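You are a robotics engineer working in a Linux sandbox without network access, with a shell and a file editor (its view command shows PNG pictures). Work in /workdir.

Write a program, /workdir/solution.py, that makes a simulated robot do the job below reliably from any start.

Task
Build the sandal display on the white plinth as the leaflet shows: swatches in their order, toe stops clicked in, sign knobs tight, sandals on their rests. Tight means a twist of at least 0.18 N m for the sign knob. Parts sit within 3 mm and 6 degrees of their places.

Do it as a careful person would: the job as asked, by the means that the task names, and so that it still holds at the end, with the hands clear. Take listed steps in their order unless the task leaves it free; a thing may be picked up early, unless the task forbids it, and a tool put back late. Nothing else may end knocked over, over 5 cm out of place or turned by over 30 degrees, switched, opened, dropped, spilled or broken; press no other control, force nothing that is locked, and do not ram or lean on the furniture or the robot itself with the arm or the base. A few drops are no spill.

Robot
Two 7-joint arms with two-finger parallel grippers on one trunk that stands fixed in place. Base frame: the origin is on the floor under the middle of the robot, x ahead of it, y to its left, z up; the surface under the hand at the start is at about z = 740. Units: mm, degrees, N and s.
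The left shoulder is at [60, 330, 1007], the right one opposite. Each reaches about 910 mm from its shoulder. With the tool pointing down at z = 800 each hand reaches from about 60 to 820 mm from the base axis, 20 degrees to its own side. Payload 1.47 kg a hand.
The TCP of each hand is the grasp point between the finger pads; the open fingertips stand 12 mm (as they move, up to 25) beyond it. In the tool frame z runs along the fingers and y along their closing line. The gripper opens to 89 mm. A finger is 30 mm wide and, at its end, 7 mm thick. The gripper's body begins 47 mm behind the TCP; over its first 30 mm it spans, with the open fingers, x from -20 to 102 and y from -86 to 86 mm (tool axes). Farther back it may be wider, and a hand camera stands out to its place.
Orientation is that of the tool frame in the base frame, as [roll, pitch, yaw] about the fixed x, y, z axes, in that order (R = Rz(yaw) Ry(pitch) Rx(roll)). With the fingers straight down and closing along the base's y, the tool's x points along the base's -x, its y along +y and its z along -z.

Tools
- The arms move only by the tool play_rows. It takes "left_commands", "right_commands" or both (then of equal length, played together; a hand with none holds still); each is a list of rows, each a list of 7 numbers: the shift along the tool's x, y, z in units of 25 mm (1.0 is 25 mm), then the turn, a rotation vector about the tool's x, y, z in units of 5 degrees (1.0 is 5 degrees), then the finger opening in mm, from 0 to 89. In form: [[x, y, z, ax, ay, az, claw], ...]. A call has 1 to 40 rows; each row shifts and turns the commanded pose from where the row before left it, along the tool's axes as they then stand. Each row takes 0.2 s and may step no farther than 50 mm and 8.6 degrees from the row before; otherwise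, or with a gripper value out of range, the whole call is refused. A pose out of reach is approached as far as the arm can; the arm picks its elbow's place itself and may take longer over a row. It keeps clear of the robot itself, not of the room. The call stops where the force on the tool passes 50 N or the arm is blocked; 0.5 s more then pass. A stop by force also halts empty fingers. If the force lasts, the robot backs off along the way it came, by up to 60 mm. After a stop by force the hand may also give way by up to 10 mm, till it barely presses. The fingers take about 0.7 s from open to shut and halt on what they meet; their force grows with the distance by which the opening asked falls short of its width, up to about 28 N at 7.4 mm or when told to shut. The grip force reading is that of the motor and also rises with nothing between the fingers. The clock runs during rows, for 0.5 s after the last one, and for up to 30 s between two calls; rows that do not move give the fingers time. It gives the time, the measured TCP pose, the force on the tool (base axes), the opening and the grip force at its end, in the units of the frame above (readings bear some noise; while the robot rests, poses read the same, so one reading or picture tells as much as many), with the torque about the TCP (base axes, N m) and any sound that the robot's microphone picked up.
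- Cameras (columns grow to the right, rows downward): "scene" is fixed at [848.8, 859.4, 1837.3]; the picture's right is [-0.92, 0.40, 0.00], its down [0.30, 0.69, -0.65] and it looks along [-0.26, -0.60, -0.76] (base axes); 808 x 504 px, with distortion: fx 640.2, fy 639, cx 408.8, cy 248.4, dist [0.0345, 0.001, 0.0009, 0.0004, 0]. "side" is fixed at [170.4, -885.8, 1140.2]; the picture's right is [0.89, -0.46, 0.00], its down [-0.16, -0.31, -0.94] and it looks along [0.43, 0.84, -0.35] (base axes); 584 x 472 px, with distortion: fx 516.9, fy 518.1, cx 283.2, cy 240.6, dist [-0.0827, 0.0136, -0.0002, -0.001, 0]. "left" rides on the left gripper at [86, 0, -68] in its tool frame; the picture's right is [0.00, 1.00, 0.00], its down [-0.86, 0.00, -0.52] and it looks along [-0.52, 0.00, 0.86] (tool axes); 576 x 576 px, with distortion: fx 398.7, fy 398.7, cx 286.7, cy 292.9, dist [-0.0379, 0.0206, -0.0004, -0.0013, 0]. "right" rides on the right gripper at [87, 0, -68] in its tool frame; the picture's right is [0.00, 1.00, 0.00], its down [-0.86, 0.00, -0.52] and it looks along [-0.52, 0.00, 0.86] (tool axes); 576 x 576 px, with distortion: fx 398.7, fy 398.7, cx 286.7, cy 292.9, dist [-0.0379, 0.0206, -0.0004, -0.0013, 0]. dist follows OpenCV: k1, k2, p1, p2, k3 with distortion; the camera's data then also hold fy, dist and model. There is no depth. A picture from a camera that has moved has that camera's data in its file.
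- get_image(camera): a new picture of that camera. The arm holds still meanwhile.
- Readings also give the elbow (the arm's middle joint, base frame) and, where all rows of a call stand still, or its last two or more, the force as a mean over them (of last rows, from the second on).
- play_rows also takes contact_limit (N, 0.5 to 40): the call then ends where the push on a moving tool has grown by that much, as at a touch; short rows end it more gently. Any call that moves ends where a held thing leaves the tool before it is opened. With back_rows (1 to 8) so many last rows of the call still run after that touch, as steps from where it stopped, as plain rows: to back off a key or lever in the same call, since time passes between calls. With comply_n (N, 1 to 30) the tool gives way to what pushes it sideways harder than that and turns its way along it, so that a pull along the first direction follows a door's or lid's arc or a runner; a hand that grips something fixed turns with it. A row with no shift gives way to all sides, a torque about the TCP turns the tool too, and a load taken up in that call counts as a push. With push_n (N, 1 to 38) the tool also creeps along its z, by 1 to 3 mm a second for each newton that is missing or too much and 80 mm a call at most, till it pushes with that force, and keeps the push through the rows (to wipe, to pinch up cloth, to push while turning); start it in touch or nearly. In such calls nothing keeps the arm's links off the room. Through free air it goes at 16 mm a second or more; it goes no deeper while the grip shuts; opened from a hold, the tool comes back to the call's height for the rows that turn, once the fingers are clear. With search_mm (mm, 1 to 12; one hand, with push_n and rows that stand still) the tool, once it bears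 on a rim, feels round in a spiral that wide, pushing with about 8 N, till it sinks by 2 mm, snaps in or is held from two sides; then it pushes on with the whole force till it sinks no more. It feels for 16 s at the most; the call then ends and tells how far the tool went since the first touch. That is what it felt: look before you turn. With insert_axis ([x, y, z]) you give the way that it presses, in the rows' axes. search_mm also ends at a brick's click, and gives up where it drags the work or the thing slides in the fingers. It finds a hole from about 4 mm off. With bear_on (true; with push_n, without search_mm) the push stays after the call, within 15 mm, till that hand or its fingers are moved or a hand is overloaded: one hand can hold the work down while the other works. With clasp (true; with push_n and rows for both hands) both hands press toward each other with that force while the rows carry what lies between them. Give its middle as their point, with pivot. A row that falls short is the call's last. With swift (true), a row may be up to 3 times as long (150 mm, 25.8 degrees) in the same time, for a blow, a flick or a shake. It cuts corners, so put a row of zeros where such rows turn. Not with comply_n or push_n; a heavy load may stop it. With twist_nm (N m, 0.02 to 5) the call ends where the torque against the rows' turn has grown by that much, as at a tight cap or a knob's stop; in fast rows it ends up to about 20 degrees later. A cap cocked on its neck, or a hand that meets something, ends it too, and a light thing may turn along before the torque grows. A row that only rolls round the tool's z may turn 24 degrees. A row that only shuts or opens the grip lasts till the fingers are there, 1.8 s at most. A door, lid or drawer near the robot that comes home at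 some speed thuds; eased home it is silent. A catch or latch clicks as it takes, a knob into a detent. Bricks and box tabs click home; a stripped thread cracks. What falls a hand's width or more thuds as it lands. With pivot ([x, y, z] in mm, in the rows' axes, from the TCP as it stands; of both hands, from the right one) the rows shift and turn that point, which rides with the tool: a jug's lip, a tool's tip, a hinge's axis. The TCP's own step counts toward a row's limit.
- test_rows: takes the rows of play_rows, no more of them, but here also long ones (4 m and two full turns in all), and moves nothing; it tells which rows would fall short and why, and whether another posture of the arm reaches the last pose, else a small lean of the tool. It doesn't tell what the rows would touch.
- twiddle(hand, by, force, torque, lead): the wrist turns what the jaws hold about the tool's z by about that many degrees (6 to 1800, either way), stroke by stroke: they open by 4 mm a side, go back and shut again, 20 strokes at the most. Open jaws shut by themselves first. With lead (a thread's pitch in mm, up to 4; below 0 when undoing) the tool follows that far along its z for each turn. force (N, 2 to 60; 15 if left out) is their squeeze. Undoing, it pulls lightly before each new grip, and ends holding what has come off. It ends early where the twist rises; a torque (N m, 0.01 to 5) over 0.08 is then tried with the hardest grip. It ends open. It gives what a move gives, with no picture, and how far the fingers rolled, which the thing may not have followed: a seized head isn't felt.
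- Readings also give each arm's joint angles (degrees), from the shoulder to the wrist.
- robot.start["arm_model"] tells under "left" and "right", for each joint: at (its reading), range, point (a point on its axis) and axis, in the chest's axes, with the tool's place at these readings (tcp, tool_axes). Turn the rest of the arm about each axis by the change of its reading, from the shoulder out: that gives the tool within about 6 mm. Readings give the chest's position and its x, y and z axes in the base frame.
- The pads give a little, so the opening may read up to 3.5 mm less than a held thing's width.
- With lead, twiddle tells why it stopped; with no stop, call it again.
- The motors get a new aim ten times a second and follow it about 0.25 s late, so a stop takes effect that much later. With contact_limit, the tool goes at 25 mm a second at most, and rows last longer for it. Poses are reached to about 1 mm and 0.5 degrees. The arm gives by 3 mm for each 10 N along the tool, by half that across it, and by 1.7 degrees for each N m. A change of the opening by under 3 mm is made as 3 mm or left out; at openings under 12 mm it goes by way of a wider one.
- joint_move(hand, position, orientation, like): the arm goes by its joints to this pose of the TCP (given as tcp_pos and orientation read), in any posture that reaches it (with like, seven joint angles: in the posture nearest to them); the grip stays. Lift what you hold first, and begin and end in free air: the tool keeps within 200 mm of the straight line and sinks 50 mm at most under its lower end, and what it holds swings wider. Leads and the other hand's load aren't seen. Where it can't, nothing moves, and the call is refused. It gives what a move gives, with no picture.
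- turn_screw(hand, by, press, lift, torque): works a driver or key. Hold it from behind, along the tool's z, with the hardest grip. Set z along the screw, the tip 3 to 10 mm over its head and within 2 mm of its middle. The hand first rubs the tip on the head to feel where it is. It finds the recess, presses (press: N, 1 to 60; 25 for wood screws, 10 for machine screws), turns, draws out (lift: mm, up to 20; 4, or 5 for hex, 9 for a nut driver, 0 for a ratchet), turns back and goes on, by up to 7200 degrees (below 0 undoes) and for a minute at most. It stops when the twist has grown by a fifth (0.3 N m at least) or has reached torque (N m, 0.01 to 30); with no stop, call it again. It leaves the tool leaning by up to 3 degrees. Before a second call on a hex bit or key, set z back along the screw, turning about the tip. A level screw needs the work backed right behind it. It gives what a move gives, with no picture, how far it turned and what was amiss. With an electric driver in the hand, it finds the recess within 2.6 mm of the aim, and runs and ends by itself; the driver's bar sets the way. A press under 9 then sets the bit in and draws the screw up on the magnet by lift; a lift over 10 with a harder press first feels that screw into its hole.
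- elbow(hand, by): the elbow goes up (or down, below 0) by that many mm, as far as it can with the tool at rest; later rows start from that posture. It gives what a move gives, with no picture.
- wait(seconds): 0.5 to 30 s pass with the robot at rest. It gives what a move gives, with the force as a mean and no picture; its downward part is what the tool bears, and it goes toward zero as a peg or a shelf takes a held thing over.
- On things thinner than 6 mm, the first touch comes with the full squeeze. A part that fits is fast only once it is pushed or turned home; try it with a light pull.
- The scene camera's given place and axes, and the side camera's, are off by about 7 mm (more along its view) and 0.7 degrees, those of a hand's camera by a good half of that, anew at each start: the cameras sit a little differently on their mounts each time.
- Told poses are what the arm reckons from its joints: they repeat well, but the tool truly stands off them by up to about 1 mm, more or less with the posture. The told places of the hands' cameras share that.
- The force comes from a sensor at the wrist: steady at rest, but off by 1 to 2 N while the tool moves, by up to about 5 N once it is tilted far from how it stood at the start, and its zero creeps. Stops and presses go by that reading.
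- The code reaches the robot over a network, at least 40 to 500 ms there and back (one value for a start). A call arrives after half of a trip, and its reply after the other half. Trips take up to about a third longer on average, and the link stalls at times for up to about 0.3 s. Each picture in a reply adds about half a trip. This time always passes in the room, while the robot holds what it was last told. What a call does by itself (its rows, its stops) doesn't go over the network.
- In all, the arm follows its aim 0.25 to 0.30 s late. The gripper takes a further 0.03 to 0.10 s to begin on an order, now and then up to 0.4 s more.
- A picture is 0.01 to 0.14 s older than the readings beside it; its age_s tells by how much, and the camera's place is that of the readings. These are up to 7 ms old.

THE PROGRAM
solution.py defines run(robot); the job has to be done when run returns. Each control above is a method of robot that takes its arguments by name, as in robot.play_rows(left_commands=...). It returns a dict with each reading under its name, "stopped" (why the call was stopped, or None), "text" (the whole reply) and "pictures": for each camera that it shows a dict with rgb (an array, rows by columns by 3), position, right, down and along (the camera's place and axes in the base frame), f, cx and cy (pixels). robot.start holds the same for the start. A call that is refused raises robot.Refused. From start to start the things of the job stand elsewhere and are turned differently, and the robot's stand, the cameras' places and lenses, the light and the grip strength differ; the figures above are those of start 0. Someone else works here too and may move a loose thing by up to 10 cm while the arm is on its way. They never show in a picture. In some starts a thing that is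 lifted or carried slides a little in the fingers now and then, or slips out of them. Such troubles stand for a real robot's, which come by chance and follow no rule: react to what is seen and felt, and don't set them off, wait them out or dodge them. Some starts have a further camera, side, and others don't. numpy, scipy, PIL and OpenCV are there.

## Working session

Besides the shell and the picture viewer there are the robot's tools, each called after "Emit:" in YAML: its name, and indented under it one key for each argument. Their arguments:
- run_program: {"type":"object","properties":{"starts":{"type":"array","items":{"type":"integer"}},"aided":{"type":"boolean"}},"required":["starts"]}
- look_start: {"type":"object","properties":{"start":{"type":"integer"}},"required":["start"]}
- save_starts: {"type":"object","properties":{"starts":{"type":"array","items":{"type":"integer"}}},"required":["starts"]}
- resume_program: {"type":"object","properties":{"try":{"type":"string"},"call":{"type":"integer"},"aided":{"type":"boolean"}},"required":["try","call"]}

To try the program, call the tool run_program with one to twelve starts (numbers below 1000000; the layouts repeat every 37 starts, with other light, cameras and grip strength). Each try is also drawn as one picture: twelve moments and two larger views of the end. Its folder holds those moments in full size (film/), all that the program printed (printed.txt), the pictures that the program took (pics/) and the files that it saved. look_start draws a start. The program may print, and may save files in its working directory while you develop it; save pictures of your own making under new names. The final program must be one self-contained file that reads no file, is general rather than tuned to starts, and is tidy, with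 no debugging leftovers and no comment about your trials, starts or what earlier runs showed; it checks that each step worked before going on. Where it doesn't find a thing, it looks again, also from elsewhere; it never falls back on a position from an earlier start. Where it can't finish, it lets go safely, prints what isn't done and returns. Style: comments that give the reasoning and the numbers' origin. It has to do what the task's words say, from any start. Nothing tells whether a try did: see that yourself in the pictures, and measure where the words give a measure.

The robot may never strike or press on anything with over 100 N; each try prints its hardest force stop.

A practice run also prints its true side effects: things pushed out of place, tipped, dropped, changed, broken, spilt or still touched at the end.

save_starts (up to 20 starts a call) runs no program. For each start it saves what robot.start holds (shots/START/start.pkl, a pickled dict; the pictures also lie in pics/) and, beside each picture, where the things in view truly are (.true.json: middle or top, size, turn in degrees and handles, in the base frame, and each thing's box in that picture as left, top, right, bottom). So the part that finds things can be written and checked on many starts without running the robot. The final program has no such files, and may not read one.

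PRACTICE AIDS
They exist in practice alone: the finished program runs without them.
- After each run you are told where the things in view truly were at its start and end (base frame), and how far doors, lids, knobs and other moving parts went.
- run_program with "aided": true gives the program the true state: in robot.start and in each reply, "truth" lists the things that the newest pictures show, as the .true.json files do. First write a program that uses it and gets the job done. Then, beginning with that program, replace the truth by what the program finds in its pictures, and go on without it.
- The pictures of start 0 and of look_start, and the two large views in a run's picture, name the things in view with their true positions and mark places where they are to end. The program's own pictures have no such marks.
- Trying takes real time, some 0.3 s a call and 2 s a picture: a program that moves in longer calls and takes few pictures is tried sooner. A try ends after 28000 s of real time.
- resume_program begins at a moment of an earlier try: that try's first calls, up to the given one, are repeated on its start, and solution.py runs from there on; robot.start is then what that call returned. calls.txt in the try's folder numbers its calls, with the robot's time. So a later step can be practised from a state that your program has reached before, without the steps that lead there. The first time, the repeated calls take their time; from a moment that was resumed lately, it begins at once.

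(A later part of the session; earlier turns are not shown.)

Emit:
run_program:
  starts: [148,151,156,164,167]
  aided: true

```text
start 148: the program ran to its end; ended at 538 s after 359 calls; force stops 0; side effects: none; picture: runs/026_start148/film.png
truly, at the start (base frame, mm): yellow leather swatch middle [748.0, -318.0, 756.0], turned -67.0 degrees; black leather swatch middle [697.0, -458.0, 756.0], turned -175.0 degrees; green leather swatch middle [729.0, -259.0, 761.0], turned 122.0 degrees; red leather swatch middle [661.0, -412.0, 761.0], turned -15.0 degrees; blue leather swatch middle [680.0, -236.0, 761.0], turned 175.0 degrees; ticket holder middle [380.0, -443.0, 762.0], turned -142.0 degrees; display ticket middle [403.0, 402.0, 773.0], turned -90.0 degrees; short post middle [565.0, 405.0, 787.0], turned 90.0 degrees; shoe rest middle [514.0, 320.0, 781.0], turned -180.0 degrees; sign pole middle [620.0, 405.0, 853.0], turned 90.0 degrees; chalk two-strap sandal middle [515.0, 216.0, 774.0], turned -180.0 degrees; long post middle [565.0, -415.0, 802.0], turned 90.0 degrees; shoe rest middle [514.0, -330.0, 781.0], turned -180.0 degrees; sign pole middle [620.0, -415.0, 853.0], turned 90.0 degrees; chalk two-strap sandal middle [515.0, -225.0, 774.0], turned -180.0 degrees; display sign middle [703.0, 300.0, 777.0], turned -90.0 degrees
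truly, at the end (base frame, mm): yellow leather swatch middle [736.0, -317.0, 752.0], turned -65.0 degrees; black leather swatch middle [691.0, -481.0, 753.0], turned 177.0 degrees; green leather swatch middle [699.0, -273.0, 761.0], turned 119.0 degrees; red leather swatch middle [624.0, -424.0, 761.0], turned -18.0 degrees; blue leather swatch middle [651.0, -248.0, 761.0], turned 173.0 degrees; ticket holder middle [342.0, -442.0, 762.0], turned -144.0 degrees; display ticket middle [416.0, 350.0, 760.0], turned -96.0 degrees; short post middle [539.0, 397.0, 787.0], turned 90.0 degrees; shoe rest middle [509.0, 314.0, 781.0], turned 178.0 degrees; sign pole middle [691.0, 153.0, 755.0], turned 19.0 degrees; chalk two-strap sandal middle [553.0, 48.0, 811.0], turned 176.0 degrees; long post middle [480.0, -517.0, 748.0], turned -52.0 degrees; shoe rest middle [480.0, -335.0, 781.0], turned 177.0 degrees; sign pole middle [583.0, -425.0, 853.0], turned 87.0 degrees; chalk two-strap sandal middle [487.0, -231.0, 774.0], turned 178.0 degrees; display sign middle [707.0, 210.0, 769.0], turned -69.0 degrees
DONE cpu 58 t 538 calls 359

start 151: the program ran to its end; ended at 427 s after 306 calls; force stops 0; side effects: none; picture: runs/026_start151/film.png
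truly, at the start (base frame, mm): yellow leather swatch middle [662.0, -238.0, 761.0], turned 138.0 degrees; black leather swatch middle [636.0, -420.0, 761.0], turned -84.0 degrees; green leather swatch middle [698.0, -323.0, 756.0], turned -100.0 degrees; red leather swatch middle [565.0, -459.0, 752.0], turned -70.0 degrees; blue leather swatch middle [646.0, -283.0, 761.0], turned -174.0 degrees; ticket holder middle [497.0, -466.0, 757.0], turned -25.0 degrees; display ticket middle [353.0, 402.0, 773.0], turned -90.0 degrees; short post middle [515.0, 405.0, 787.0], turned 90.0 degrees; shoe rest middle [464.0, 320.0, 781.0], turned -180.0 degrees; sign pole middle [570.0, 405.0, 853.0], turned 90.0 degrees; chalk two-strap sandal middle [465.0, 216.0, 774.0], turned -180.0 degrees; long post middle [515.0, -415.0, 802.0], turned 90.0 degrees; shoe rest middle [464.0, -330.0, 781.0], turned -180.0 degrees; sign pole middle [570.0, -415.0, 853.0], turned 90.0 degrees; chalk two-strap sandal middle [465.0, -225.0, 774.0], turned -180.0 degrees; display sign middle [653.0, 300.0, 777.0], turned -90.0 degrees
truly, at the end (base frame, mm): yellow leather swatch middle [662.0, -238.0, 761.0], turned 138.0 degrees; black leather swatch middle [636.0, -420.0, 761.0], turned -84.0 degrees; green leather swatch middle [698.0, -323.0, 756.0], turned -100.0 degrees; red leather swatch middle [565.0, -459.0, 752.0], turned -70.0 degrees; blue leather swatch middle [646.0, -283.0, 761.0], turned -174.0 degrees; ticket holder middle [497.0, -467.0, 757.0], turned -25.0 degrees; display ticket middle [371.0, 252.0, 757.0], turned -99.0 degrees; short post middle [490.0, 403.0, 788.0], turned 93.0 degrees; shoe rest middle [464.0, 320.0, 781.0], turned 180.0 degrees; sign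 pole middle [597.0, 207.0, 762.0], turned -107.0 degrees; chalk two-strap sandal middle [465.0, 216.0, 774.0], turned -180.0 degrees; long post middle [445.0, -273.0, 757.0], turned -80.0 degrees; shoe rest middle [464.0, -330.0, 781.0], turned -180.0 degrees; sign pole middle [635.0, 5.0, 783.0], turned 88.0 degrees; chalk two-strap sandal middle [465.0, -225.0, 774.0], turned -180.0 degrees; display sign middle [578.0, -39.0, 772.0], turned -90.0 degrees
DONE cpu 58 t 427 calls 306

start 156: the program ran to its end; ended at 546 s after 346 calls; force stops 0; side effects: display stop long on the floor; picture: runs/026_start156/film.png
truly, at the start (base frame, mm): yellow leather swatch middle [612.0, -91.0, 761.0], turned 21.0 degrees; black leather swatch middle [698.0, -265.0, 752.0], turned -13.0 degrees; green leather swatch middle [629.0, -317.0, 761.0], turned -100.0 degrees; red leather swatch middle [657.0, -79.0, 761.0], turned -99.0 degrees; blue leather swatch middle [653.0, -207.0, 761.0], turned 90.0 degrees; ticket holder middle [407.0, -309.0, 762.0], turned 179.0 degrees; display ticket middle [353.0, 502.0, 773.0], turned -90.0 degrees; short post middle [515.0, 505.0, 787.0], turned 90.0 degrees; shoe rest middle [464.0, 420.0, 781.0], turned -180.0 degrees; sign pole middle [570.0, 505.0, 853.0], turned 90.0 degrees; chalk two-strap sandal middle [493.0, 307.0, 774.0], turned -4.0 degrees; long post middle [515.0, -315.0, 802.0], turned 90.0 degrees; shoe rest middle [464.0, -230.0, 781.0], turned -180.0 degrees; sign pole middle [570.0, -315.0, 853.0], turned 90.0 degrees; chalk two-strap sandal middle [465.0, -125.0, 774.0], turned -180.0 degrees; display sign middle [653.0, 400.0, 777.0], turned -90.0 degrees
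truly, at the end (base frame, mm): yellow leather swatch middle [612.0, -91.0, 761.0], turned 21.0 degrees; black leather swatch middle [698.0, -265.0, 752.0], turned -13.0 degrees; green leather swatch middle [629.0, -317.0, 761.0], turned -100.0 degrees; red leather swatch middle [657.0, -79.0, 761.0], turned -99.0 degrees; blue leather swatch middle [653.0, -207.0, 761.0], turned 90.0 degrees; ticket holder middle [407.0, -309.0, 762.0], turned 179.0 degrees; display ticket middle [354.0, 502.0, 773.0], turned -90.0 degrees; short post middle [528.0, 338.0, 779.0], turned 43.0 degrees; shoe rest middle [464.0, 420.0, 781.0], turned 180.0 degrees; sign pole middle [634.0, 213.0, 867.0], turned 90.0 degrees; chalk two-strap sandal middle [493.0, 307.0, 774.0], turned -4.0 degrees; long post middle [453.0, -170.0, 800.0], turned 96.0 degrees; shoe rest middle [464.0, -230.0, 781.0], turned 180.0 degrees; sign pole middle [557.0, -436.0, 749.0], turned -90.0 degrees; chalk two-strap sandal middle [466.0, -125.0, 774.0], turned 180.0 degrees; display sign middle [697.0, 304.0, 754.0], turned -92.0 degrees
DONE cpu 59 t 546 calls 346

start 164: the program ran to its end; ended at 529 s after 371 calls; force stops 0; side effects: display post short on the floor; display pole short on the floor; picture: runs/026_start164/film.png
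truly, at the start (base frame, mm): yellow leather swatch middle [781.0, -90.0, 761.0], turned -79.0 degrees; black leather swatch middle [799.0, -272.0, 752.0], turned -73.0 degrees; green leather swatch middle [753.0, -201.0, 761.0], turned 90.0 degrees; red leather swatch middle [816.0, -333.0, 753.0], turned -93.0 degrees; blue leather swatch middle [738.0, -286.0, 761.0], turned -83.0 degrees; ticket holder middle [437.0, -414.0, 752.0], turned 177.0 degrees; display ticket middle [453.0, 452.0, 773.0], turned -90.0 degrees; short post middle [615.0, 455.0, 787.0], turned 90.0 degrees; shoe rest middle [564.0, 370.0, 781.0], turned -180.0 degrees; sign pole middle [670.0, 455.0, 853.0], turned 90.0 degrees; chalk two-strap sandal middle [565.0, 265.0, 774.0], turned 180.0 degrees; long post middle [615.0, -365.0, 802.0], turned 90.0 degrees; shoe rest middle [564.0, -280.0, 781.0], turned -180.0 degrees; sign pole middle [670.0, -365.0, 853.0], turned 90.0 degrees; chalk two-strap sandal middle [594.0, -165.0, 774.0], turned -180.0 degrees; display sign middle [753.0, 350.0, 777.0], turned -90.0 degrees
truly, at the end (base frame, mm): yellow leather swatch middle [781.0, -90.0, 761.0], turned -79.0 degrees; black leather swatch middle [799.0, -272.0, 752.0], turned -73.0 degrees; green leather swatch middle [753.0, -201.0, 761.0], turned 90.0 degrees; red leather swatch middle [816.0, -333.0, 753.0], turned -93.0 degrees; blue leather swatch middle [738.0, -286.0, 761.0], turned -83.0 degrees; ticket holder middle [437.0, -414.0, 752.0], turned 177.0 degrees; display ticket middle [416.0, -64.0, 747.0], turned 0.0 degrees; short post middle [622.0, 1488.0, 8.0], turned -1.0 degrees; shoe rest middle [605.0, 385.0, 780.0], turned 172.0 degrees; sign pole middle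 [742.0, 1383.0, 6.0], turned 165.0 degrees; chalk two-strap sandal middle [565.0, 265.0, 774.0], turned -180.0 degrees; long post middle [472.0, -330.0, 757.0], turned 56.0 degrees; shoe rest middle [564.0, -280.0, 781.0], turned -180.0 degrees; sign pole middle [759.0, -395.0, 755.0], turned -146.0 degrees; chalk two-strap sandal middle [598.0, -93.0, 790.0], turned -178.0 degrees; display sign middle [668.0, 347.0, 776.0], turned -108.0 degrees
DONE cpu 60 t 529 calls 371

start 167: the program ran to its end; ended at 692 s after 421 calls; force stops 0; side effects: display post short on the floor; display post long on the floor; picture: runs/026_start167/film.png
truly, at the start (base frame, mm): yellow leather swatch middle [753.0, -295.0, 761.0], turned 90.0 degrees; black leather swatch middle [709.0, -558.0, 752.0], turned 0.0 degrees; green leather swatch middle [708.0, -322.0, 761.0], turned 4.0 degrees; red leather swatch middle [783.0, -532.0, 761.0], turned -121.0 degrees; blue leather swatch middle [753.0, -407.0, 761.0], turned 90.0 degrees; ticket holder middle [490.0, -500.0, 762.0], turned 113.0 degrees; display ticket middle [453.0, 302.0, 773.0], turned -90.0 degrees; short post middle [615.0, 305.0, 787.0], turned 90.0 degrees; shoe rest middle [564.0, 220.0, 781.0], turned -180.0 degrees; sign pole middle [670.0, 305.0, 853.0], turned 90.0 degrees; chalk two-strap sandal middle [565.0, 116.0, 774.0], turned -180.0 degrees; long post middle [615.0, -515.0, 802.0], turned 90.0 degrees; shoe rest middle [564.0, -430.0, 781.0], turned -180.0 degrees; sign pole middle [670.0, -515.0, 853.0], turned 90.0 degrees; chalk two-strap sandal middle [565.0, -325.0, 774.0], turned -180.0 degrees; display sign middle [753.0, 200.0, 777.0], turned -90.0 degrees
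truly, at the end (base frame, mm): yellow leather swatch middle [752.0, -295.0, 761.0], turned 90.0 degrees; black leather swatch middle [709.0, -558.0, 752.0], turned 0.0 degrees; green leather swatch middle [707.0, -322.0, 761.0], turned 4.0 degrees; red leather swatch middle [782.0, -532.0, 761.0], turned -122.0 degrees; blue leather swatch middle [752.0, -407.0, 761.0], turned 90.0 degrees; ticket holder middle [489.0, -500.0, 762.0], turned 113.0 degrees; display ticket middle [532.0, -31.0, 825.0], turned -110.0 degrees; short post middle [-360.0, 469.0, 8.0], turned -113.0 degrees; shoe rest middle [564.0, 220.0, 781.0], turned 180.0 degrees; sign pole middle [577.0, 358.0, 746.0], turned -152.0 degrees; chalk two-strap sandal middle [614.0, -52.0, 812.0], turned 174.0 degrees; long post middle [607.0, -620.0, 8.0], turned -131.0 degrees; shoe rest middle [568.0, -279.0, 779.0], turned 179.0 degrees; sign pole middle [669.0, -515.0, 853.0], turned 90.0 degrees; chalk two-strap sandal middle [564.0, -325.0, 774.0], turned 180.0 degrees; display sign middle [718.0, 207.0, 764.0], turned -91.0 degrees
DONE cpu 62 t 692 calls 421
```

```bash
cd /workdir; for n in 148 164 167 156 151; do echo == $n; grep -E "DROPPED|LIES|LOST|GAVE|TROUBLE|not dropped|    >" runs/026_start$n/log.txt | grep -v "held thing left the tool$" | cut -c1-150; done
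```

```text
== 148
  99  176 DROPPED long post [ -15.7 -368.4  107.8]
 110  189 LIES long post [  16.6 -438.8   35. ] 0 86.0 [16.0, 16.0, 103.0]
 130  218 DROPPED short post [ 16.4 365.   93.3]
 142  234 LIES short post [ -4.8 409.2  23.4] 64 92.0 [16.0, 16.0, 73.0]
 149  242 GAVE UP right toe stop no grip brings the right toe stop to its place
 158  260 DROPPED right sign pole [  74.6 -410.9  173.7]
 158  260 TROUBLE the right sign pole did not come along
 170  275 LIES right sign pole [  74.6 -409.8   88. ] 0 90.0 [12.0, 12.0, 205.0]
 191  305     > play_rows  ['heard: thud']
 191  305 DROPPED left sign pole [120.2 201.5 164. ]
 205  324 LIES left sign pole [143.3 167.3   3.2] 83 90.0 [12.0, 12.0, 205.0]
 211  331 GAVE UP left toe stop no grip brings the left toe stop to its place
 223  348 DROPPED ticket [-139.6  264.4   55.5]
 248  383 DROPPED right shoe rest [ -30.9 -324.9  116.9]
 248  383 TROUBLE the right shoe rest did not come along
 260  397 LIES right shoe rest [ -31.5 -324.8   16.1] 4 -180.0 [240.0, 54.0, 47.0]
 274  414     > elbow  ['left hand out of reach, approached as far as the arm can: row 1']
 288  434 DROPPED left sandal [ -0.7  50.  133.5]
 291  439 TROUBLE the left sandal has slipped out
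 304  456     > elbow  ['left hand out of reach, approached as far as the arm can: row 1']
 305  456 LIES left sandal [ -58.5 -225.8    9.1] 0 178.0 [230.0, 78.0, 51.0]
 336  501 DROPPED sign [144.4 144.9 157. ]
 350  525 LIES sign [161.3 215.3   4.2] 91 -69.0 [264.0, 14.0, 56.0]
== 164
  91  162     > play_rows  ['heard: thud, thud, thud']
  91  162 DROPPED short post [ 20.7 441.6  93. ]
 104  178 LIES short post [  27.6 1442.9 -756.6] 90 -1.0 [16.0, 16.0, 73.0]
 106  180 GAVE UP short post the left arm finds no place to look from
 119  198 DROPPED long post [ -65.9 -335.2  107.3]
 130  210 LIES long post [-121.5 -374.9   -7.2] 90 56.0 [16.0, 16.0, 103.0]
 148  233 DROPPED left toe stop [-81.7 229.6  64.2]
 159  245 LOST left toe stop
 171  262 DROPPED left sign pole [137.1 118.4 163.6]
 175  270     > play_rows  ["left hand out of reach, approached as far as the arm can: row 1 (row 1: the arm can't take that pose from this posture; s
 178  274     > play_rows  ['heard: thud']
 186  286 LIES left sign pole [ 147.7 1338.1 -758.4] 90 165.0 [12.0, 12.0, 205.0]
 188  288 GAVE UP left sign pole the left arm finds no place to look from
 200  307 DROPPED right sign pole [  96.  -311.5  162.9]
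 213  324 LIES right sign pole [ 165.6 -439.6   -8.7] 90 -116.0 [12.0, 12.0, 205.0]
 229  346 DROPPED right toe stop [-127.1  -50.2   94.6]
 240  358 LOST right toe stop
 253  378 DROPPED ticket [-131.2 -114.4   53.8]
 273  405 DROPPED left shoe rest [-30.3 324.7 106.2]
 284  417 LIES left shoe rest [-29.3 325.2  27.7] 10 -179.0 [240.0, 54.0, 47.0]
 308  446 DROPPED right sandal [ -0.  -81.3 121.2]
 320  463 LIES right sandal [   4.2 -137.8   25.9] 0 -178.0 [230.0, 78.0, 51.0]
 351  505 DROPPED sign [ 16.5 297.6 265.7]
 363  520 LIES sign [ 73.7 302.3  11.9] 79 -108.0 [264.0, 14.0, 56.0]
== 167
  92  172     > play_rows  ['heard: thud, thud']
  92  172 DROPPED long post [ -91.9 -194.7   88.3]
 103  184 LIES long post [  13.  -515.1 -757.1] 90 -131.0 [16.0, 16.0, 103.0]
 105  187 GAVE UP long post the right arm finds no place to look from
 119  209     > play_rows  ['heard: thud, thud']
 119  209 DROPPED short post [-134.1  291.4   93.6]
 130  222 LIES short post [  13.  -515.1 -757.1] 90 -131.0 [16.0, 16.0, 103.0]
 134  227 GAVE UP short post the right arm finds no place to look from
 144  243 DROPPED right toe stop [-114.2  -95.    88.7]
 155  255 LOST right toe stop
 166  273 DROPPED right sign pole [ 138.2 -117.5  143.9]
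 176  303     > play_rows  ['the right tool went since the first touch: [3.1, -2.5, -4.0]']
 178  321     > play_rows  ['the right tool went since the first touch: [0.1, -0.8, -0.4]']
 186  348     > play_rows  ['the right tool went since the first touch: [1.1, -0.3, -0.4]']
 195  375     > play_rows  ['the right tool went since the first touch: [-0.8, -0.1, -0.3]']
 209  397 LIES right sign pole [  74.4 -410.4   88. ] 0 90.0 [12.0, 12.0, 205.0]
 228  425 DROPPED left sign pole [ 84.1 368.9 163.2]
 240  443 LIES left sign pole [-17.6 462.6 -18.8] 90 -152.0 [12.0, 12.0, 205.0]
 262  472 DROPPED left toe stop [-126.9   49.6   87.1]
 265  477 TROUBLE the left toe stop has slipped out
 279  496 LOST left toe stop
 292  517 DROPPED ticket [-137.2  121.6   54. ]
 314  550 DROPPED right shoe rest [ -24.9 -142.4  137. ]
 326  563 LIES right shoe rest [ -26.6 -174.4   14. ] 60 179.0 [240.0, 54.0, 47.0]
 358  609     > play_rows  ['heard: thud']
 358  609 DROPPED left sandal [ -0.6  49.7 134.1]
 359  611 TROUBLE the left sandal has slipped out
 372  631 LIES left sandal [19.4 52.6 47.1] 11 174.0 [230.0, 78.0, 51.0]
 402  669 DROPPED sign [ 65.7 317.4 190. ]
 413  681 LIES sign [123.4 311.6  -0.7] 72 -91.0 [264.0, 14.0, 56.0]
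== 156
  92  166     > play_rows  ['heard: thud']
  92  166 DROPPED long post [ -30.6 -226.9  132.3]
 104  178 LIES long post [ -41.5 -265.1   34.8] 0 96.0 [16.0, 16.0, 103.0]
 124  206 DROPPED short post [  6.4 139.6  91.9]
 135  218 LIES short post [ 32.1 242.   15.2] 52 45.0 [16.0, 16.0, 73.0]
 153  244     > play_rows  ['heard: thud, thud']
 153  244 DROPPED right toe stop [ -69.7 -274.9   96.7]
 165  258 LOST right toe stop
 175  275 DROPPED right sign pole [ 138.5 -116.7  144.7]
 203  316 DROPPED left sign pole [137.8 118.7 142.8]
 215  330 LIES left sign pole [  62.8 -531.   -16.2] 94 -90.0 [12.0, 12.0, 205.0]
 235  360 DROPPED left toe stop [-126.3   49.1   96.4]
 247  375 LOST left toe stop
 258  391 DROPPED ticket [-140.2  311.9   54.8]
 268  418     > play_rows  ['the left tool went since the first touch: [-4.1, 5.1, 0.3]']
 276  442     > play_rows  ['the left tool went since the first touch: [1.5, -0.3, -0.3]']
 284  467     > play_rows  ['the left tool went since the first touch: [3.3, -1.9, -0.9]']
 297  482 LIES ticket [-141.   406.8    8.1] 6 -90.0 [44.0, 2.0, 42.0]
 303  490 GAVE UP right shoe rest no grip brings the right shoe rest to its place
 309  496 GAVE UP left sandal no grip brings the left sandal to its place
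 326  521     > play_rows  ['heard: thud']
 326  521 DROPPED sign [145.3 130.  245.5]
 338  536 LIES sign [202.2 209.1 -10.6] 103 -92.0 [264.0, 14.0, 56.0]
== 151
  96  162 DROPPED short post [ 16.8 364.9  92.1]
 107  175 LIES short post [ -4.8 407.2  23.1] 64 93.0 [16.0, 16.0, 73.0]
 128  200 DROPPED long post [  14.6 -319.9  108.5]
 139  209 LIES long post [ -49.8 -268.9   -7.1] 90 -80.0 [16.0, 16.0, 103.0]
 145  215 GAVE UP left toe stop no grip brings the left toe stop to its place
 158  236 DROPPED left sign pole [111.8 243.4 164. ]
 170  250 LIES left sign pole [102.2 211.2  -2.6] 86 -107.0 [12.0, 12.0, 205.0]
 189  278 DROPPED right sign pole [ 138.7 -118.2  144.5]
 201  293 LIES right sign pole [140.2   9.2  18.7] 83 88.0 [12.0, 12.0, 205.0]
 220  317 DROPPED right toe stop [-126.5  -50.1   86.2]
 223  321 TROUBLE the right toe stop has slipped out
 234  333 LOST right toe stop
 246  350 DROPPED ticket [-138.9  168.6   55.3]
 259  364 GAVE UP left shoe rest no grip brings the left shoe rest to its place
 267  373 GAVE UP right sandal no grip brings the right sandal to its place
 285  400     > play_rows  ['heard: thud']
 285  400 DROPPED sign [138.4  -0.2 246.5]
 297  416 LIES sign [ 83.2 -34.8   7.7] 90 -90.0 [264.0, 14.0, 56.0]
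```

```bash
cd /workdir; ls; ls src dev; wc -l src/*.py; cat mk.sh; ls runs | tail -30
```

```text
__pycache__
dev
mk.sh
pics
runs
shots
solution.py
src
start0
v
dev:
ba.py
exp.py
full.py
geo.py
ins.py
lib.py
meas.py
mini.py
mock.py
mockall.sh
opt.py
run_survey.py
shows.py

src:
a_geometry.py
b_models.py
c_vision.py
d_body.py
e_arm.py
f_parts.py
h_bench.py
i_porter.py
j_builder.py
z_run.py
   150 src/a_geometry.py
   260 src/b_models.py
   320 src/c_vision.py
    97 src/d_body.py
   252 src/e_arm.py
   252 src/f_parts.py
   360 src/h_bench.py
   337 src/i_porter.py
   302 src/j_builder.py
    14 src/z_run.py
  2344 total
#!/bin/bash
# mk.sh            final build (no #DEV lines)
# mk.sh dev [last [run-folder step]]   development build
cd /workdir
if [ "$1" = dev ]; then
  cat src/[0a-y]_*.py dev/full.py > solution.py
  [ -n "$2" ] && [ "$2" != all ] && echo "LAST = $2" >> solution.py
  [ -n "$3" ] && python - "$3" "$4" <<'PY'
import pickle,sys,zlib,base64
D=pickle.load(open('runs/%s/data.pkl'%sys.argv[1],'rb')); k=int(sys.argv[2]); s=D['states'][k]
open('solution.py','a').write('RESUME = %r\n'%base64.b64encode(zlib.compress(pickle.dumps((k,s,D['start'])))).decode())
print('resume at call',s['call'])
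PY
else
  cat src/[0a-z]_*.py | grep -v '#DEV$' > solution.py
fi
python -m py_compile solution.py && wc -l solution.py
023_start20
023_start27
023_start28
023_start32
023_start36
023_start4
023_start54
023_start68
023_start7
024_start118
024_start126
024_start131
024_start140
025_start148
025_start149
025_start150
025_start151
025_start153
025_start156
025_start157
025_start158
025_start160
025_start161
025_start164
025_start167
026_start148
026_start151
026_start156
026_start164
026_start167
```

```bash
cd /workdir; cat src/a_geometry.py src/b_models.py
```

```text
import functools
import itertools

import cv2
import numpy as np
from scipy.optimize import linear_sum_assignment
from scipy.spatial import ConvexHull
from scipy.spatial.transform import Rotation

# ----------------------------------------------------------------------------------------------
# Geometry. Poses are 4x4 matrices in mm; most helpers also take stacks of them.
# ----------------------------------------------------------------------------------------------

X, Y, Z = np.eye(3)


def unit(v):
    v = np.asarray(v, float)
    return v / np.maximum(np.linalg.norm(v, axis=-1, keepdims=True), 1e-9)


def wrap(degrees):
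    return (degrees + 180.0) % 360.0 - 180.0


def angle(a, b):
    return np.degrees(np.arccos(np.clip((unit(a) * unit(b)).sum(-1), -1, 1)))


def spin(vector):
    """Rotation matrix of a rotation vector in degrees."""
    return Rotation.from_rotvec(np.asarray(vector, float), degrees=True).as_matrix()


def spin_of(R):
    return Rotation.from_matrix(R).as_rotvec(degrees=True)


def pose(p=(0, 0, 0), R=np.eye(3)):
    p, R = np.asarray(p, float), np.asarray(R, float)
    T = np.zeros(np.broadcast_shapes(p.shape[:-1], R.shape[:-2]) + (4, 4))
    T[..., :3, :3], T[..., :3, 3], T[..., 3, 3] = R, p, 1
    return T


def inverse(T):
    return np.linalg.inv(T)


def apply(T, points):
    return np.asarray(points, float) @ T[:3, :3].T + T[:3, 3]


def shifted(T, by):
    return pose(T[..., :3, 3] + by, T[..., :3, :3])


def turned(T, R, about):
    """T after the rotation R about a point, both given in the base frame."""
    return pose(about + R @ (T[:3, 3] - about), R @ T[:3, :3])


def swing(a, b):
    """Rotation vector of the shortest turn that takes direction a to direction b."""
    return unit(np.cross(a, b)) * np.asarray(angle(a, b))[..., None]


def yaw_of(T):
    return np.degrees(np.arctan2(T[..., 1, 0], T[..., 0, 0]))


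def box(x, y, z, frame=np.eye(4)):
    """A list of one box, from its ranges in a frame. A box is 5 rows: middle, half sizes, axes."""
    limits = np.sort(np.array([x, y, z], float), axis=1)
    half = (limits[:, 1] - limits[:, 0]) / 2
    return np.array([[apply(frame, limits.mean(1)), half, *frame[:3, :3].T]])


def drum(radius, z):
    """Four boxes whose union is the octagon round an upright cylinder."""
    side = radius * np.tan(np.pi / 8)
    return np.vstack([box((-radius, radius), (-side, side), z, pose(R=spin(Z * a)))
                      for a in (0, 45, 90, 135)])


def moved(boxes, T):
    """The boxes at pose T; a stack of n poses gives n lists."""
    out = boxes @ np.swapaxes(T[..., None, :3, :3], -1, -2)
    out[..., 0, :] += T[..., None, :3, 3]
    out[..., 1, :] = boxes[:, 1]
    return out


def grown(boxes, by):
    out = boxes.copy()
    out[..., 1, :] = np.maximum(out[..., 1, :] + by, 0.05)
    return out


def corners(boxes):
    signs = np.array([[x, y, z] for x in (-1, 1) for y in (-1, 1) for z in (-1, 1)])
    return boxes[:, None, 0] + (signs * boxes[:, None, 1]) @ boxes[:, 2:]


def box_gaps(a, b):
    """Gap between paired boxes by their 15 separating axes; below 0 they overlap."""
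    R = a[:, 2:] @ np.swapaxes(b[:, 2:], 1, 2)
    t = np.einsum('nij,nj->ni', a[:, 2:], b[:, 0] - a[:, 0])
    size, ha, hb = np.abs(R), a[:, 1], b[:, 1]
    faces_a = np.abs(t) - ha - np.einsum('nij,nj->ni', size, hb)
    faces_b = np.abs(np.einsum('nij,ni->nj', R, t)) - hb - np.einsum('nij,ni->nj', size, ha)
    i, j = [1, 2, 0], [2, 0, 1]
    edges = (np.abs(t[:, j, None] * R[:, i] - t[:, i, None] * R[:, j])
             - ha[:, i, None] * size[:, j] - ha[:, j, None] * size[:, i]
             - hb[:, None, i] * size[:, :, j] - hb[:, None, j] * size[:, :, i])
    sine = np.sqrt(np.maximum(1 - R * R, 1e-9))
    edges = np.where(sine > 0.05, edges / sine, -np.inf)
    return np.maximum(np.maximum(faces_a.max(1), faces_b.max(1)), edges.max((1, 2)))


def clearance(movers, obstacles, cap=25.0):
    """For each of n lists of boxes, its least gap to the obstacles, counted up to cap."""
    out = np.full(len(movers), float(cap))
    if not len(movers) or not len(obstacles):
        return out
    flat = movers.reshape(-1, 5, 3)
    span, reach = (np.einsum('ni,nij->nj', b[:, 1], np.abs(b[:, 2:])) for b in (flat, obstacles))
    near = np.ones((len(flat), len(obstacles)), bool)
    for k in range(3):
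        near &= np.abs(flat[:, None, 0, k] - obstacles[:, 0, k]) < span[:, None, k] + reach[:, k] + cap
    i, j = np.nonzero(near)
    for at in range(0, len(i), 50000):
        part = slice(at, at + 50000)
        np.minimum.at(out, i[part] // movers.shape[1], box_gaps(flat[i[part]], obstacles[j[part]]))
    return out


def ray_lengths(origins, directions, boxes):
    """How many times its direction vector each ray runs till it meets a box (inf if never)."""
    if not len(boxes):
        return np.full(len(directions), np.inf)
    axes = boxes[:, 2:].reshape(-1, 3).T
    start = (np.atleast_2d(origins) @ axes).reshape(-1, len(boxes), 3)
    start = start - np.einsum('kij,kj->ki', boxes[:, 2:], boxes[:, 0])
    step = (directions @ axes).reshape(-1, len(boxes), 3)
    step = np.where(np.abs(step) < 1e-9, 1e-9, step)
    middle, half = -start / step, boxes[:, 1] / np.abs(step)
    enter, leave = (middle - half).max(2), (middle + half).min(2)
    return np.where((enter < leave) & (leave > 0), np.maximum(enter, 0), np.inf).min(1)

# ----------------------------------------------------------------------------------------------
# Models of the kit. All sizes are the parts' own, measured in close-up pictures and by touch.
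# A part's frame has its origin in the middle of its foot and z up, as it sits in the display.
# ----------------------------------------------------------------------------------------------


def ring(radius, z, at=(0, 0), count=24):
    a = np.arange(count) * 2 * np.pi / count
    return np.c_[at[0] + radius * np.cos(a), at[1] + radius * np.sin(a), np.full(count, z)]


def oblong(x, y, z, at=(0, 0)):
    """The corners, counter-clockwise, of a level rectangle with the half sizes x and y."""
    return np.array([[at[0] + i * x, at[1] + j * y, z] for i, j in ((1, -1), (1, 1), (-1, 1), (-1, -1))])


def hull_planes(points):
    return np.unique(ConvexHull(points).equations.round(4), axis=0)


class Solid:
    """A body stretched over a stack of outlines, as edges with the faces to either side."""

    def __init__(self, outlines, colour=None):
        v = np.array(outlines, float)
        after = np.roll(v, -1, axis=1)
        side = unit(np.cross(after[1:] - v[:-1], v[1:] - after[:-1]))
        caps = [np.tile(unit(np.cross(v[k], after[k]).sum(0)) * sign, (1, v.shape[1], 1))
                for k, sign in ((0, -1), (-1, 1))]
        faces = np.vstack([caps[0], side, caps[1]])
        groups = ((v, v[:-1]), (after, v[1:]), (faces[:-1], side), (faces[1:], np.roll(side, 1, axis=1)))
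        self.start, self.end, self.face_a, self.face_b = (np.vstack(g).reshape(-1, 3) for g in groups)
        self.sharp = angle(self.face_a, self.face_b) > 50
        self.colour, self.hole = colour, False
        self.planes = hull_planes(v.reshape(-1, 3))            # what lies behind these is hidden


class Band(Solid):
    """A strap: an arch between two outlines. It is open, so its rims count as outlines on its face."""

    def __init__(self, first, second, colour):
        super().__init__([first, second], colour)
        count = len(first)
        near, far = slice(0, count), slice(count, 2 * count)
        self.face_a[near], self.face_b[far] = self.face_b[near], self.face_a[far]
        self.start[far], self.end[far] = self.end[far].copy(), self.start[far].copy()
        for name in ('start', 'end', 'face_a', 'face_b', 'sharp'):
            setattr(self, name, np.delete(getattr(self, name), [count - 1, 2 * count - 1], axis=0))


class Mark:
    """An outline on a face, counter-clockwise as seen from outside: a hole's rim, for one."""

    def __init__(self, outline, colour=None):
        self.start = np.array(outline, float)
        self.end = np.roll(self.start, -1, axis=0)
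        self.face_a = self.face_b = np.tile(unit(np.cross(self.start, self.end).sum(0)), (len(self.start), 1))
        self.sharp = np.ones(len(self.start), bool)
        self.colour, self.hole, self.planes = colour, colour is None, None


def turned_solid(profile, colour):
    return Solid([ring(radius, z) for radius, z in profile], colour)


def block(x, y, z, colour=None, at=(0, 0)):
    return Solid([oblong(x, y, z[0], at), oblong(x, y, z[1], at)], colour)


class Shape:
    """What the cameras match (points along the edges) and what the planner avoids (boxes).

    Parts that come in pairs share one shape, which tells that either may stand in for the other."""

    def __init__(self, pieces, boxes, spacing=2.5):
        self.pieces, self.boxes = pieces, boxes
        rows = []
        for index, piece in enumerate(pieces):
            for a, b, *faces, sharp in zip(piece.start, piece.end, piece.face_a, piece.face_b, piece.sharp):
                count = max(1, round(np.linalg.norm(b - a) / spacing))
                rows += [[*(a + (b - a) * (k + 0.5) / count), *((b - a) / count), *faces[0], *faces[1],
                          sharp, piece.hole, index] for k in range(count)]
        rows = np.array(rows)
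        self.points, self.steps, self.face_a, self.face_b = np.split(rows[:, :12], 4, axis=1)
        self.sharp, self.hole, self.piece = rows[:, 12] > 0, rows[:, 13] > 0, rows[:, 14].astype(int)
        self.mark = self.sharp & (self.face_a == self.face_b).all(1)
        self.vertices = np.vstack([piece.start for piece in pieces])
        self.middle = (self.vertices.min(0) + self.vertices.max(0)) / 2
        self.size = np.ptp(self.vertices, axis=0)


# The kit's frame lies in the middle of the plinth's top, x away from the robot, y to its left.
BOARD_Z, TABLE_Z = -16.0, -25.0
BOARD_X, BOARD_Y = (-169.0, 189.0), (-439.0, 439.0)
WELLS = [(59.0 - 46 * k, 122.4) for k in range(5)]            # from far to near
RECESS = (-132.0, -114.3)
POST_Y, POLE_X, POLE_Y = 50.0, 138.5, 118.0
RACK_Y, PEG_Y = 410.0, 325.0
SEAT_DEPTH = 8.0                                              # of the wells and the recess


def plinth_shape():
    pieces = [block(155, 145, (BOARD_Z, 0), 'white'), Mark(oblong(12.4, 25.4, 0, RECESS))]
    pieces += [Mark(ring(13.4, 0, well)) for well in WELLS]
    for side in (1, -1):
        pieces += [Mark(oblong(8.3, 8.3, 22.5, (0, side * POST_Y))),
                   Mark(oblong(6.3, 6.3, 27, (POLE_X, side * POLE_Y)))]
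    return Shape(pieces, box((-155, 155), (-145, 145), (-40, 0)), spacing=4)


def fixture_boxes():
    """Table, board, plinth with its sockets, and the racks and stands that the parts come in."""
    boxes = [box((-600, 900), (-1200, 1200), (-100, TABLE_Z)), box(BOARD_X, BOARD_Y, (-40, BOARD_Z)),
             box((-155, 155), (-145, 145), (-40, 0)),
             box((143.5, 151), (240, 369), (-40, -2)), box((166, 173.5), (240, 369), (-40, -2)),
             box((-157, -133), (378, 436), (-40, -2))]
    for side in (1, -1):
        for x, y, half, top in ((0, POST_Y, 12, 22.5), (POLE_X, POLE_Y, 10, 27),
                                (-9.5, PEG_Y, 14, -4), (-9.5, PEG_Y, 4.5, 12)):
            boxes.append(box((x - half, x + half), (side * y - half, side * y + half), (-40, top)))
        boxes.append(box((-59, 99), (side * RACK_Y - 16, side * RACK_Y + 16), (-40, 6)))
    return np.vstack(boxes)


def floor_height(x, y):
    """Height of table, board or plinth at places in the kit's frame."""
    on_board = (x > BOARD_X[0]) & (x < BOARD_X[1]) & (y > BOARD_Y[0]) & (y < BOARD_Y[1])
    return np.select([(np.abs(x) < 155) & (np.abs(y) < 145), on_board], [0.0, BOARD_Z], TABLE_Z)


def swatch_shape(colour):
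    """A drum with a chamfered foot and a domed top."""
    profile = [(11.5, 0), (12.85, 1.3), (12.85, 19.5), (11.7, 22.2), (8.85, 23.2), (3.2, 23.9)]
    return Shape([turned_solid(profile, colour)], drum(13, (0, 24)), spacing=1.5)


def holder_shape():
    return Shape([block(11.8, 24.8, (0, 26), 'black'), Mark(oblong(1.3, 22.5, 26))],
                 box((-12, 12), (-25, 25), (0, 26)))


def ticket_shape():
    return Shape([block(1, 22, (0, 42), 'yellow')], box((-1, 1), (-22, 22), (0, 42)))


def post_shape(height):
    return Shape([block(8, 8, (0, height)), block(4.5, 4.5, (height, height + 18))],
                 np.vstack([box((-8, 8), (-8, 8), (0, height)), box((-4.5, 4.5), (-4.5, 4.5), (height, height + 18))]))


@functools.cache
def pole_shape():
    rod = Solid([ring(2.5, z, count=12) for z in (134, 205)])
    return Shape([block(6, 6, (0, 134)), rod],
                 np.vstack([box((-6, 6), (-6, 6), (0, 134)), box((-2.5, 2.5), (-2.5, 2.5), (134, 205))]), spacing=4)


REST_SLOPE, REST_KINK = 10.4, -115.0


def rest_top(x):
    """Height of a rest's top over the foot of its boss: a slope that ends in a level toe."""
    return 26.0 + np.maximum(x, REST_KINK) * np.tan(np.radians(REST_SLOPE))


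TOE_HOLE = np.array([-127.0, 0.0, rest_top(-127.0)])


@functools.cache
def rest_shape():
    def on_top(outline, by=0.0):
        return np.c_[outline[:, :2], rest_top(outline[:, 0]) + by]

    corner = ring(22, 0, count=20)
    outline = np.vstack([corner[:6] + (78.2, 5, 0), (REST_KINK, 27, 0), corner[5:11] + (-118.4, 5, 0),
                         corner[10:16] + (-118.4, -5, 0), (REST_KINK, -27, 0),
                         corner[[15, 16, 17, 18, 19, 0]] + (78.2, -5, 0)])
    plate = Solid([on_top(outline, -8.2), on_top(outline)], 'brown')
    plate.planes = hull_planes(plate.start[plate.start[:, 0] >= REST_KINK])
    pieces = [plate, block(15.5, 15.5, (0, 15), 'brown'),
              Mark(on_top(oblong(5, 5, 0))), Mark(on_top(ring(3.1, 0, TOE_HOLE, 12)))]
    boxes = [box((-118, 102), (-27, 27), (-8, 0), pose((0, 0, rest_top(0)), spin(Y * -REST_SLOPE))),
             box((-140, -112), (-27, 27), (TOE_HOLE[2] - 8, TOE_HOLE[2])), box((-15.5, 15.5), (-15.5, 15.5), (0, 20))]
    return Shape(pieces, np.vstack(boxes), spacing=4)


@functools.cache
def stop_shape():
    """The origin is at the shoulder, which comes to lie on the rest; the pin points down."""
    profile = [(6.35, 0), (6.35, 21.5), (5.6, 23.3), (4, 24)]
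    return Shape([turned_solid(profile, 'brass'), turned_solid([(2.2, -8.5), (2.9, -6), (2.9, 0)], 'brass')],
                 np.vstack([drum(6.35, (0, 24)), box((-3, 3), (-3, 3), (-8.5, 0))]), spacing=1.5)


def sign_shape():
    holes = [Mark(ring(3.5, 56, (0, side * POLE_Y), 12)) for side in (1, -1)]
    holes += [Mark(ring(3.5, 0, (0, side * POLE_Y), 12)[::-1]) for side in (1, -1)]
    return Shape([block(7, 132, (0, 56), 'teal')] + holes, box((-7, 7), (-132, 132), (0, 56)), spacing=5)


@functools.cache
def knob_shape():
    pieces = [turned_solid([(13.3, 6), (13.3, 19.4), (12.7, 20)], 'black'), turned_solid([(7.5, 0), (7.5, 6)], 'black'),
              Mark(ring(3.1, 20, count=12)), Mark(ring(3.1, 0, count=12)[::-1])]
    return Shape(pieces, np.vstack([drum(13.4, (6, 20)), drum(7.5, (0, 6))]), spacing=2)


# The left sandal's insole, counter-clockwise from the toe's tip, and its height along x.
INSOLE = np.array([(-113, -9), (-110, -17.5), (-102.5, -25.5), (-91.5, -31), (-77, -34.5), (-61, -36.5), (-44, -35.5),
                   (-31, -32.5), (-16, -27), (-1, -22), (17, -20.5), (34, -22), (54, -25), (90, -24.5), (101, -19),
                   (108.5, -11.5), (112, -0.5), (108.5, 12), (99.5, 18.5), (87, 23), (49, 27), (14, 30.5), (-1, 32),
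                   (-21, 35), (-41, 36.5), (-61, 35), (-77, 31), (-92, 23.5), (-103, 14.5), (-111, 2)])
INSOLE_HEIGHT = ((-112, -60, 20, 112), (11, 8, 13.4, 16))
# The edges of its two straps: x at the inner foot, x at the outer foot, y of both feet, height.
STRAPS = np.array([[(-74.4, -69.5, -37.1, 35.4, 34.2), (-42.9, -37.5, -37, 35.8, 40.4)],
                   [(-25.8, -23.6, -23.5, 33.3, 46.7), (10.5, 13, -23.7, 33.2, 51)]])


def sandal_waist(side):
    """Behind the straps the sole's edges run parallel, 51 mm apart and 5 degrees askew."""
    return pose((33, 1.8 * side, 0), spin(Z * -4.6 * side))


def sandal_shape(side):
    """The sandal of the left rest (side 1) or its mirror image for the right one (side -1)."""
    def mirrored(outline):
        return (outline * (1, side, 1))[::side]

    def arch(x_in, x_out, y_in, y_out, height):
        a = np.radians(np.linspace(0, 180, 15))
        across = (1 + np.sign(np.cos(a)) * np.abs(np.cos(a)) ** 0.83) / 2
        return mirrored(np.c_[x_in + (x_out - x_in) * across, y_in + (y_out - y_in) * across,
                              14 + (height - 14) * np.abs(np.sin(a)) ** 0.83])

    pieces = [Mark(mirrored(np.c_[INSOLE, np.interp(INSOLE[:, 0], *INSOLE_HEIGHT)]), 'tan')]
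    pieces += [Band(arch(*front), arch(*back), 'white') for front, back in STRAPS]
    boxes = [box(x, np.multiply(y, side), z) for x, y, z in (
        ((-115, -92), (-33, 25), (0, 11)), ((-92, -20), (-39, 39), (0, 11)), ((-20, 14), (-29, 36), (0, 14)),
        ((56, 115), (-27, 28), (0, 16)), ((-74, -37), (-37, 36), (11, 40)), ((-26, 13), (-24, 33), (11, 51)))]
    return Shape(pieces, np.vstack(boxes + [box((-23, 23), (-26, 26), (0, 15), sandal_waist(side))]), spacing=4)


# The swatches' colours as the leaflet prints them.
PRINTED = dict(blue=(48, 58, 84), red=(120, 54, 46), green=(64, 79, 47), black=(40, 37, 33), yellow=(136, 105, 48))


def on_leaflet(across, up):
    """Points of the leaflet's face, from shares of its 424 x 302 mm; it leans back by 29.5 degrees."""
    across, up = np.broadcast_arrays(across, up)
    return np.c_[302 * up * np.sin(np.radians(29.5)), 424 * (0.5 - across), 302 * up * np.cos(np.radians(29.5))]


def leaflet_shape():
    """Its edge, the dark plan "from above" and some of the frames round its steps."""
    pieces = [Mark(on_leaflet((left, right, right, left), (low, low, high, high))) for left, right, low, high in (
        (0.7095, 0.865, 0.0335, 0.2665), (0, 1, 0, 1), (0.023, 0.215, 0.027, 0.9), (0.407, 0.6, 0.321, 0.9),
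        (0.6, 0.978, 0.027, 0.321), (0.023, 0.791, 0.611, 0.9))]
    for piece in pieces[1:]:
        piece.hole = False
    return Shape(pieces, box((0, 150), (-212, 212), (0, 302), pose(R=spin(Y * 29.5))), spacing=8)
```

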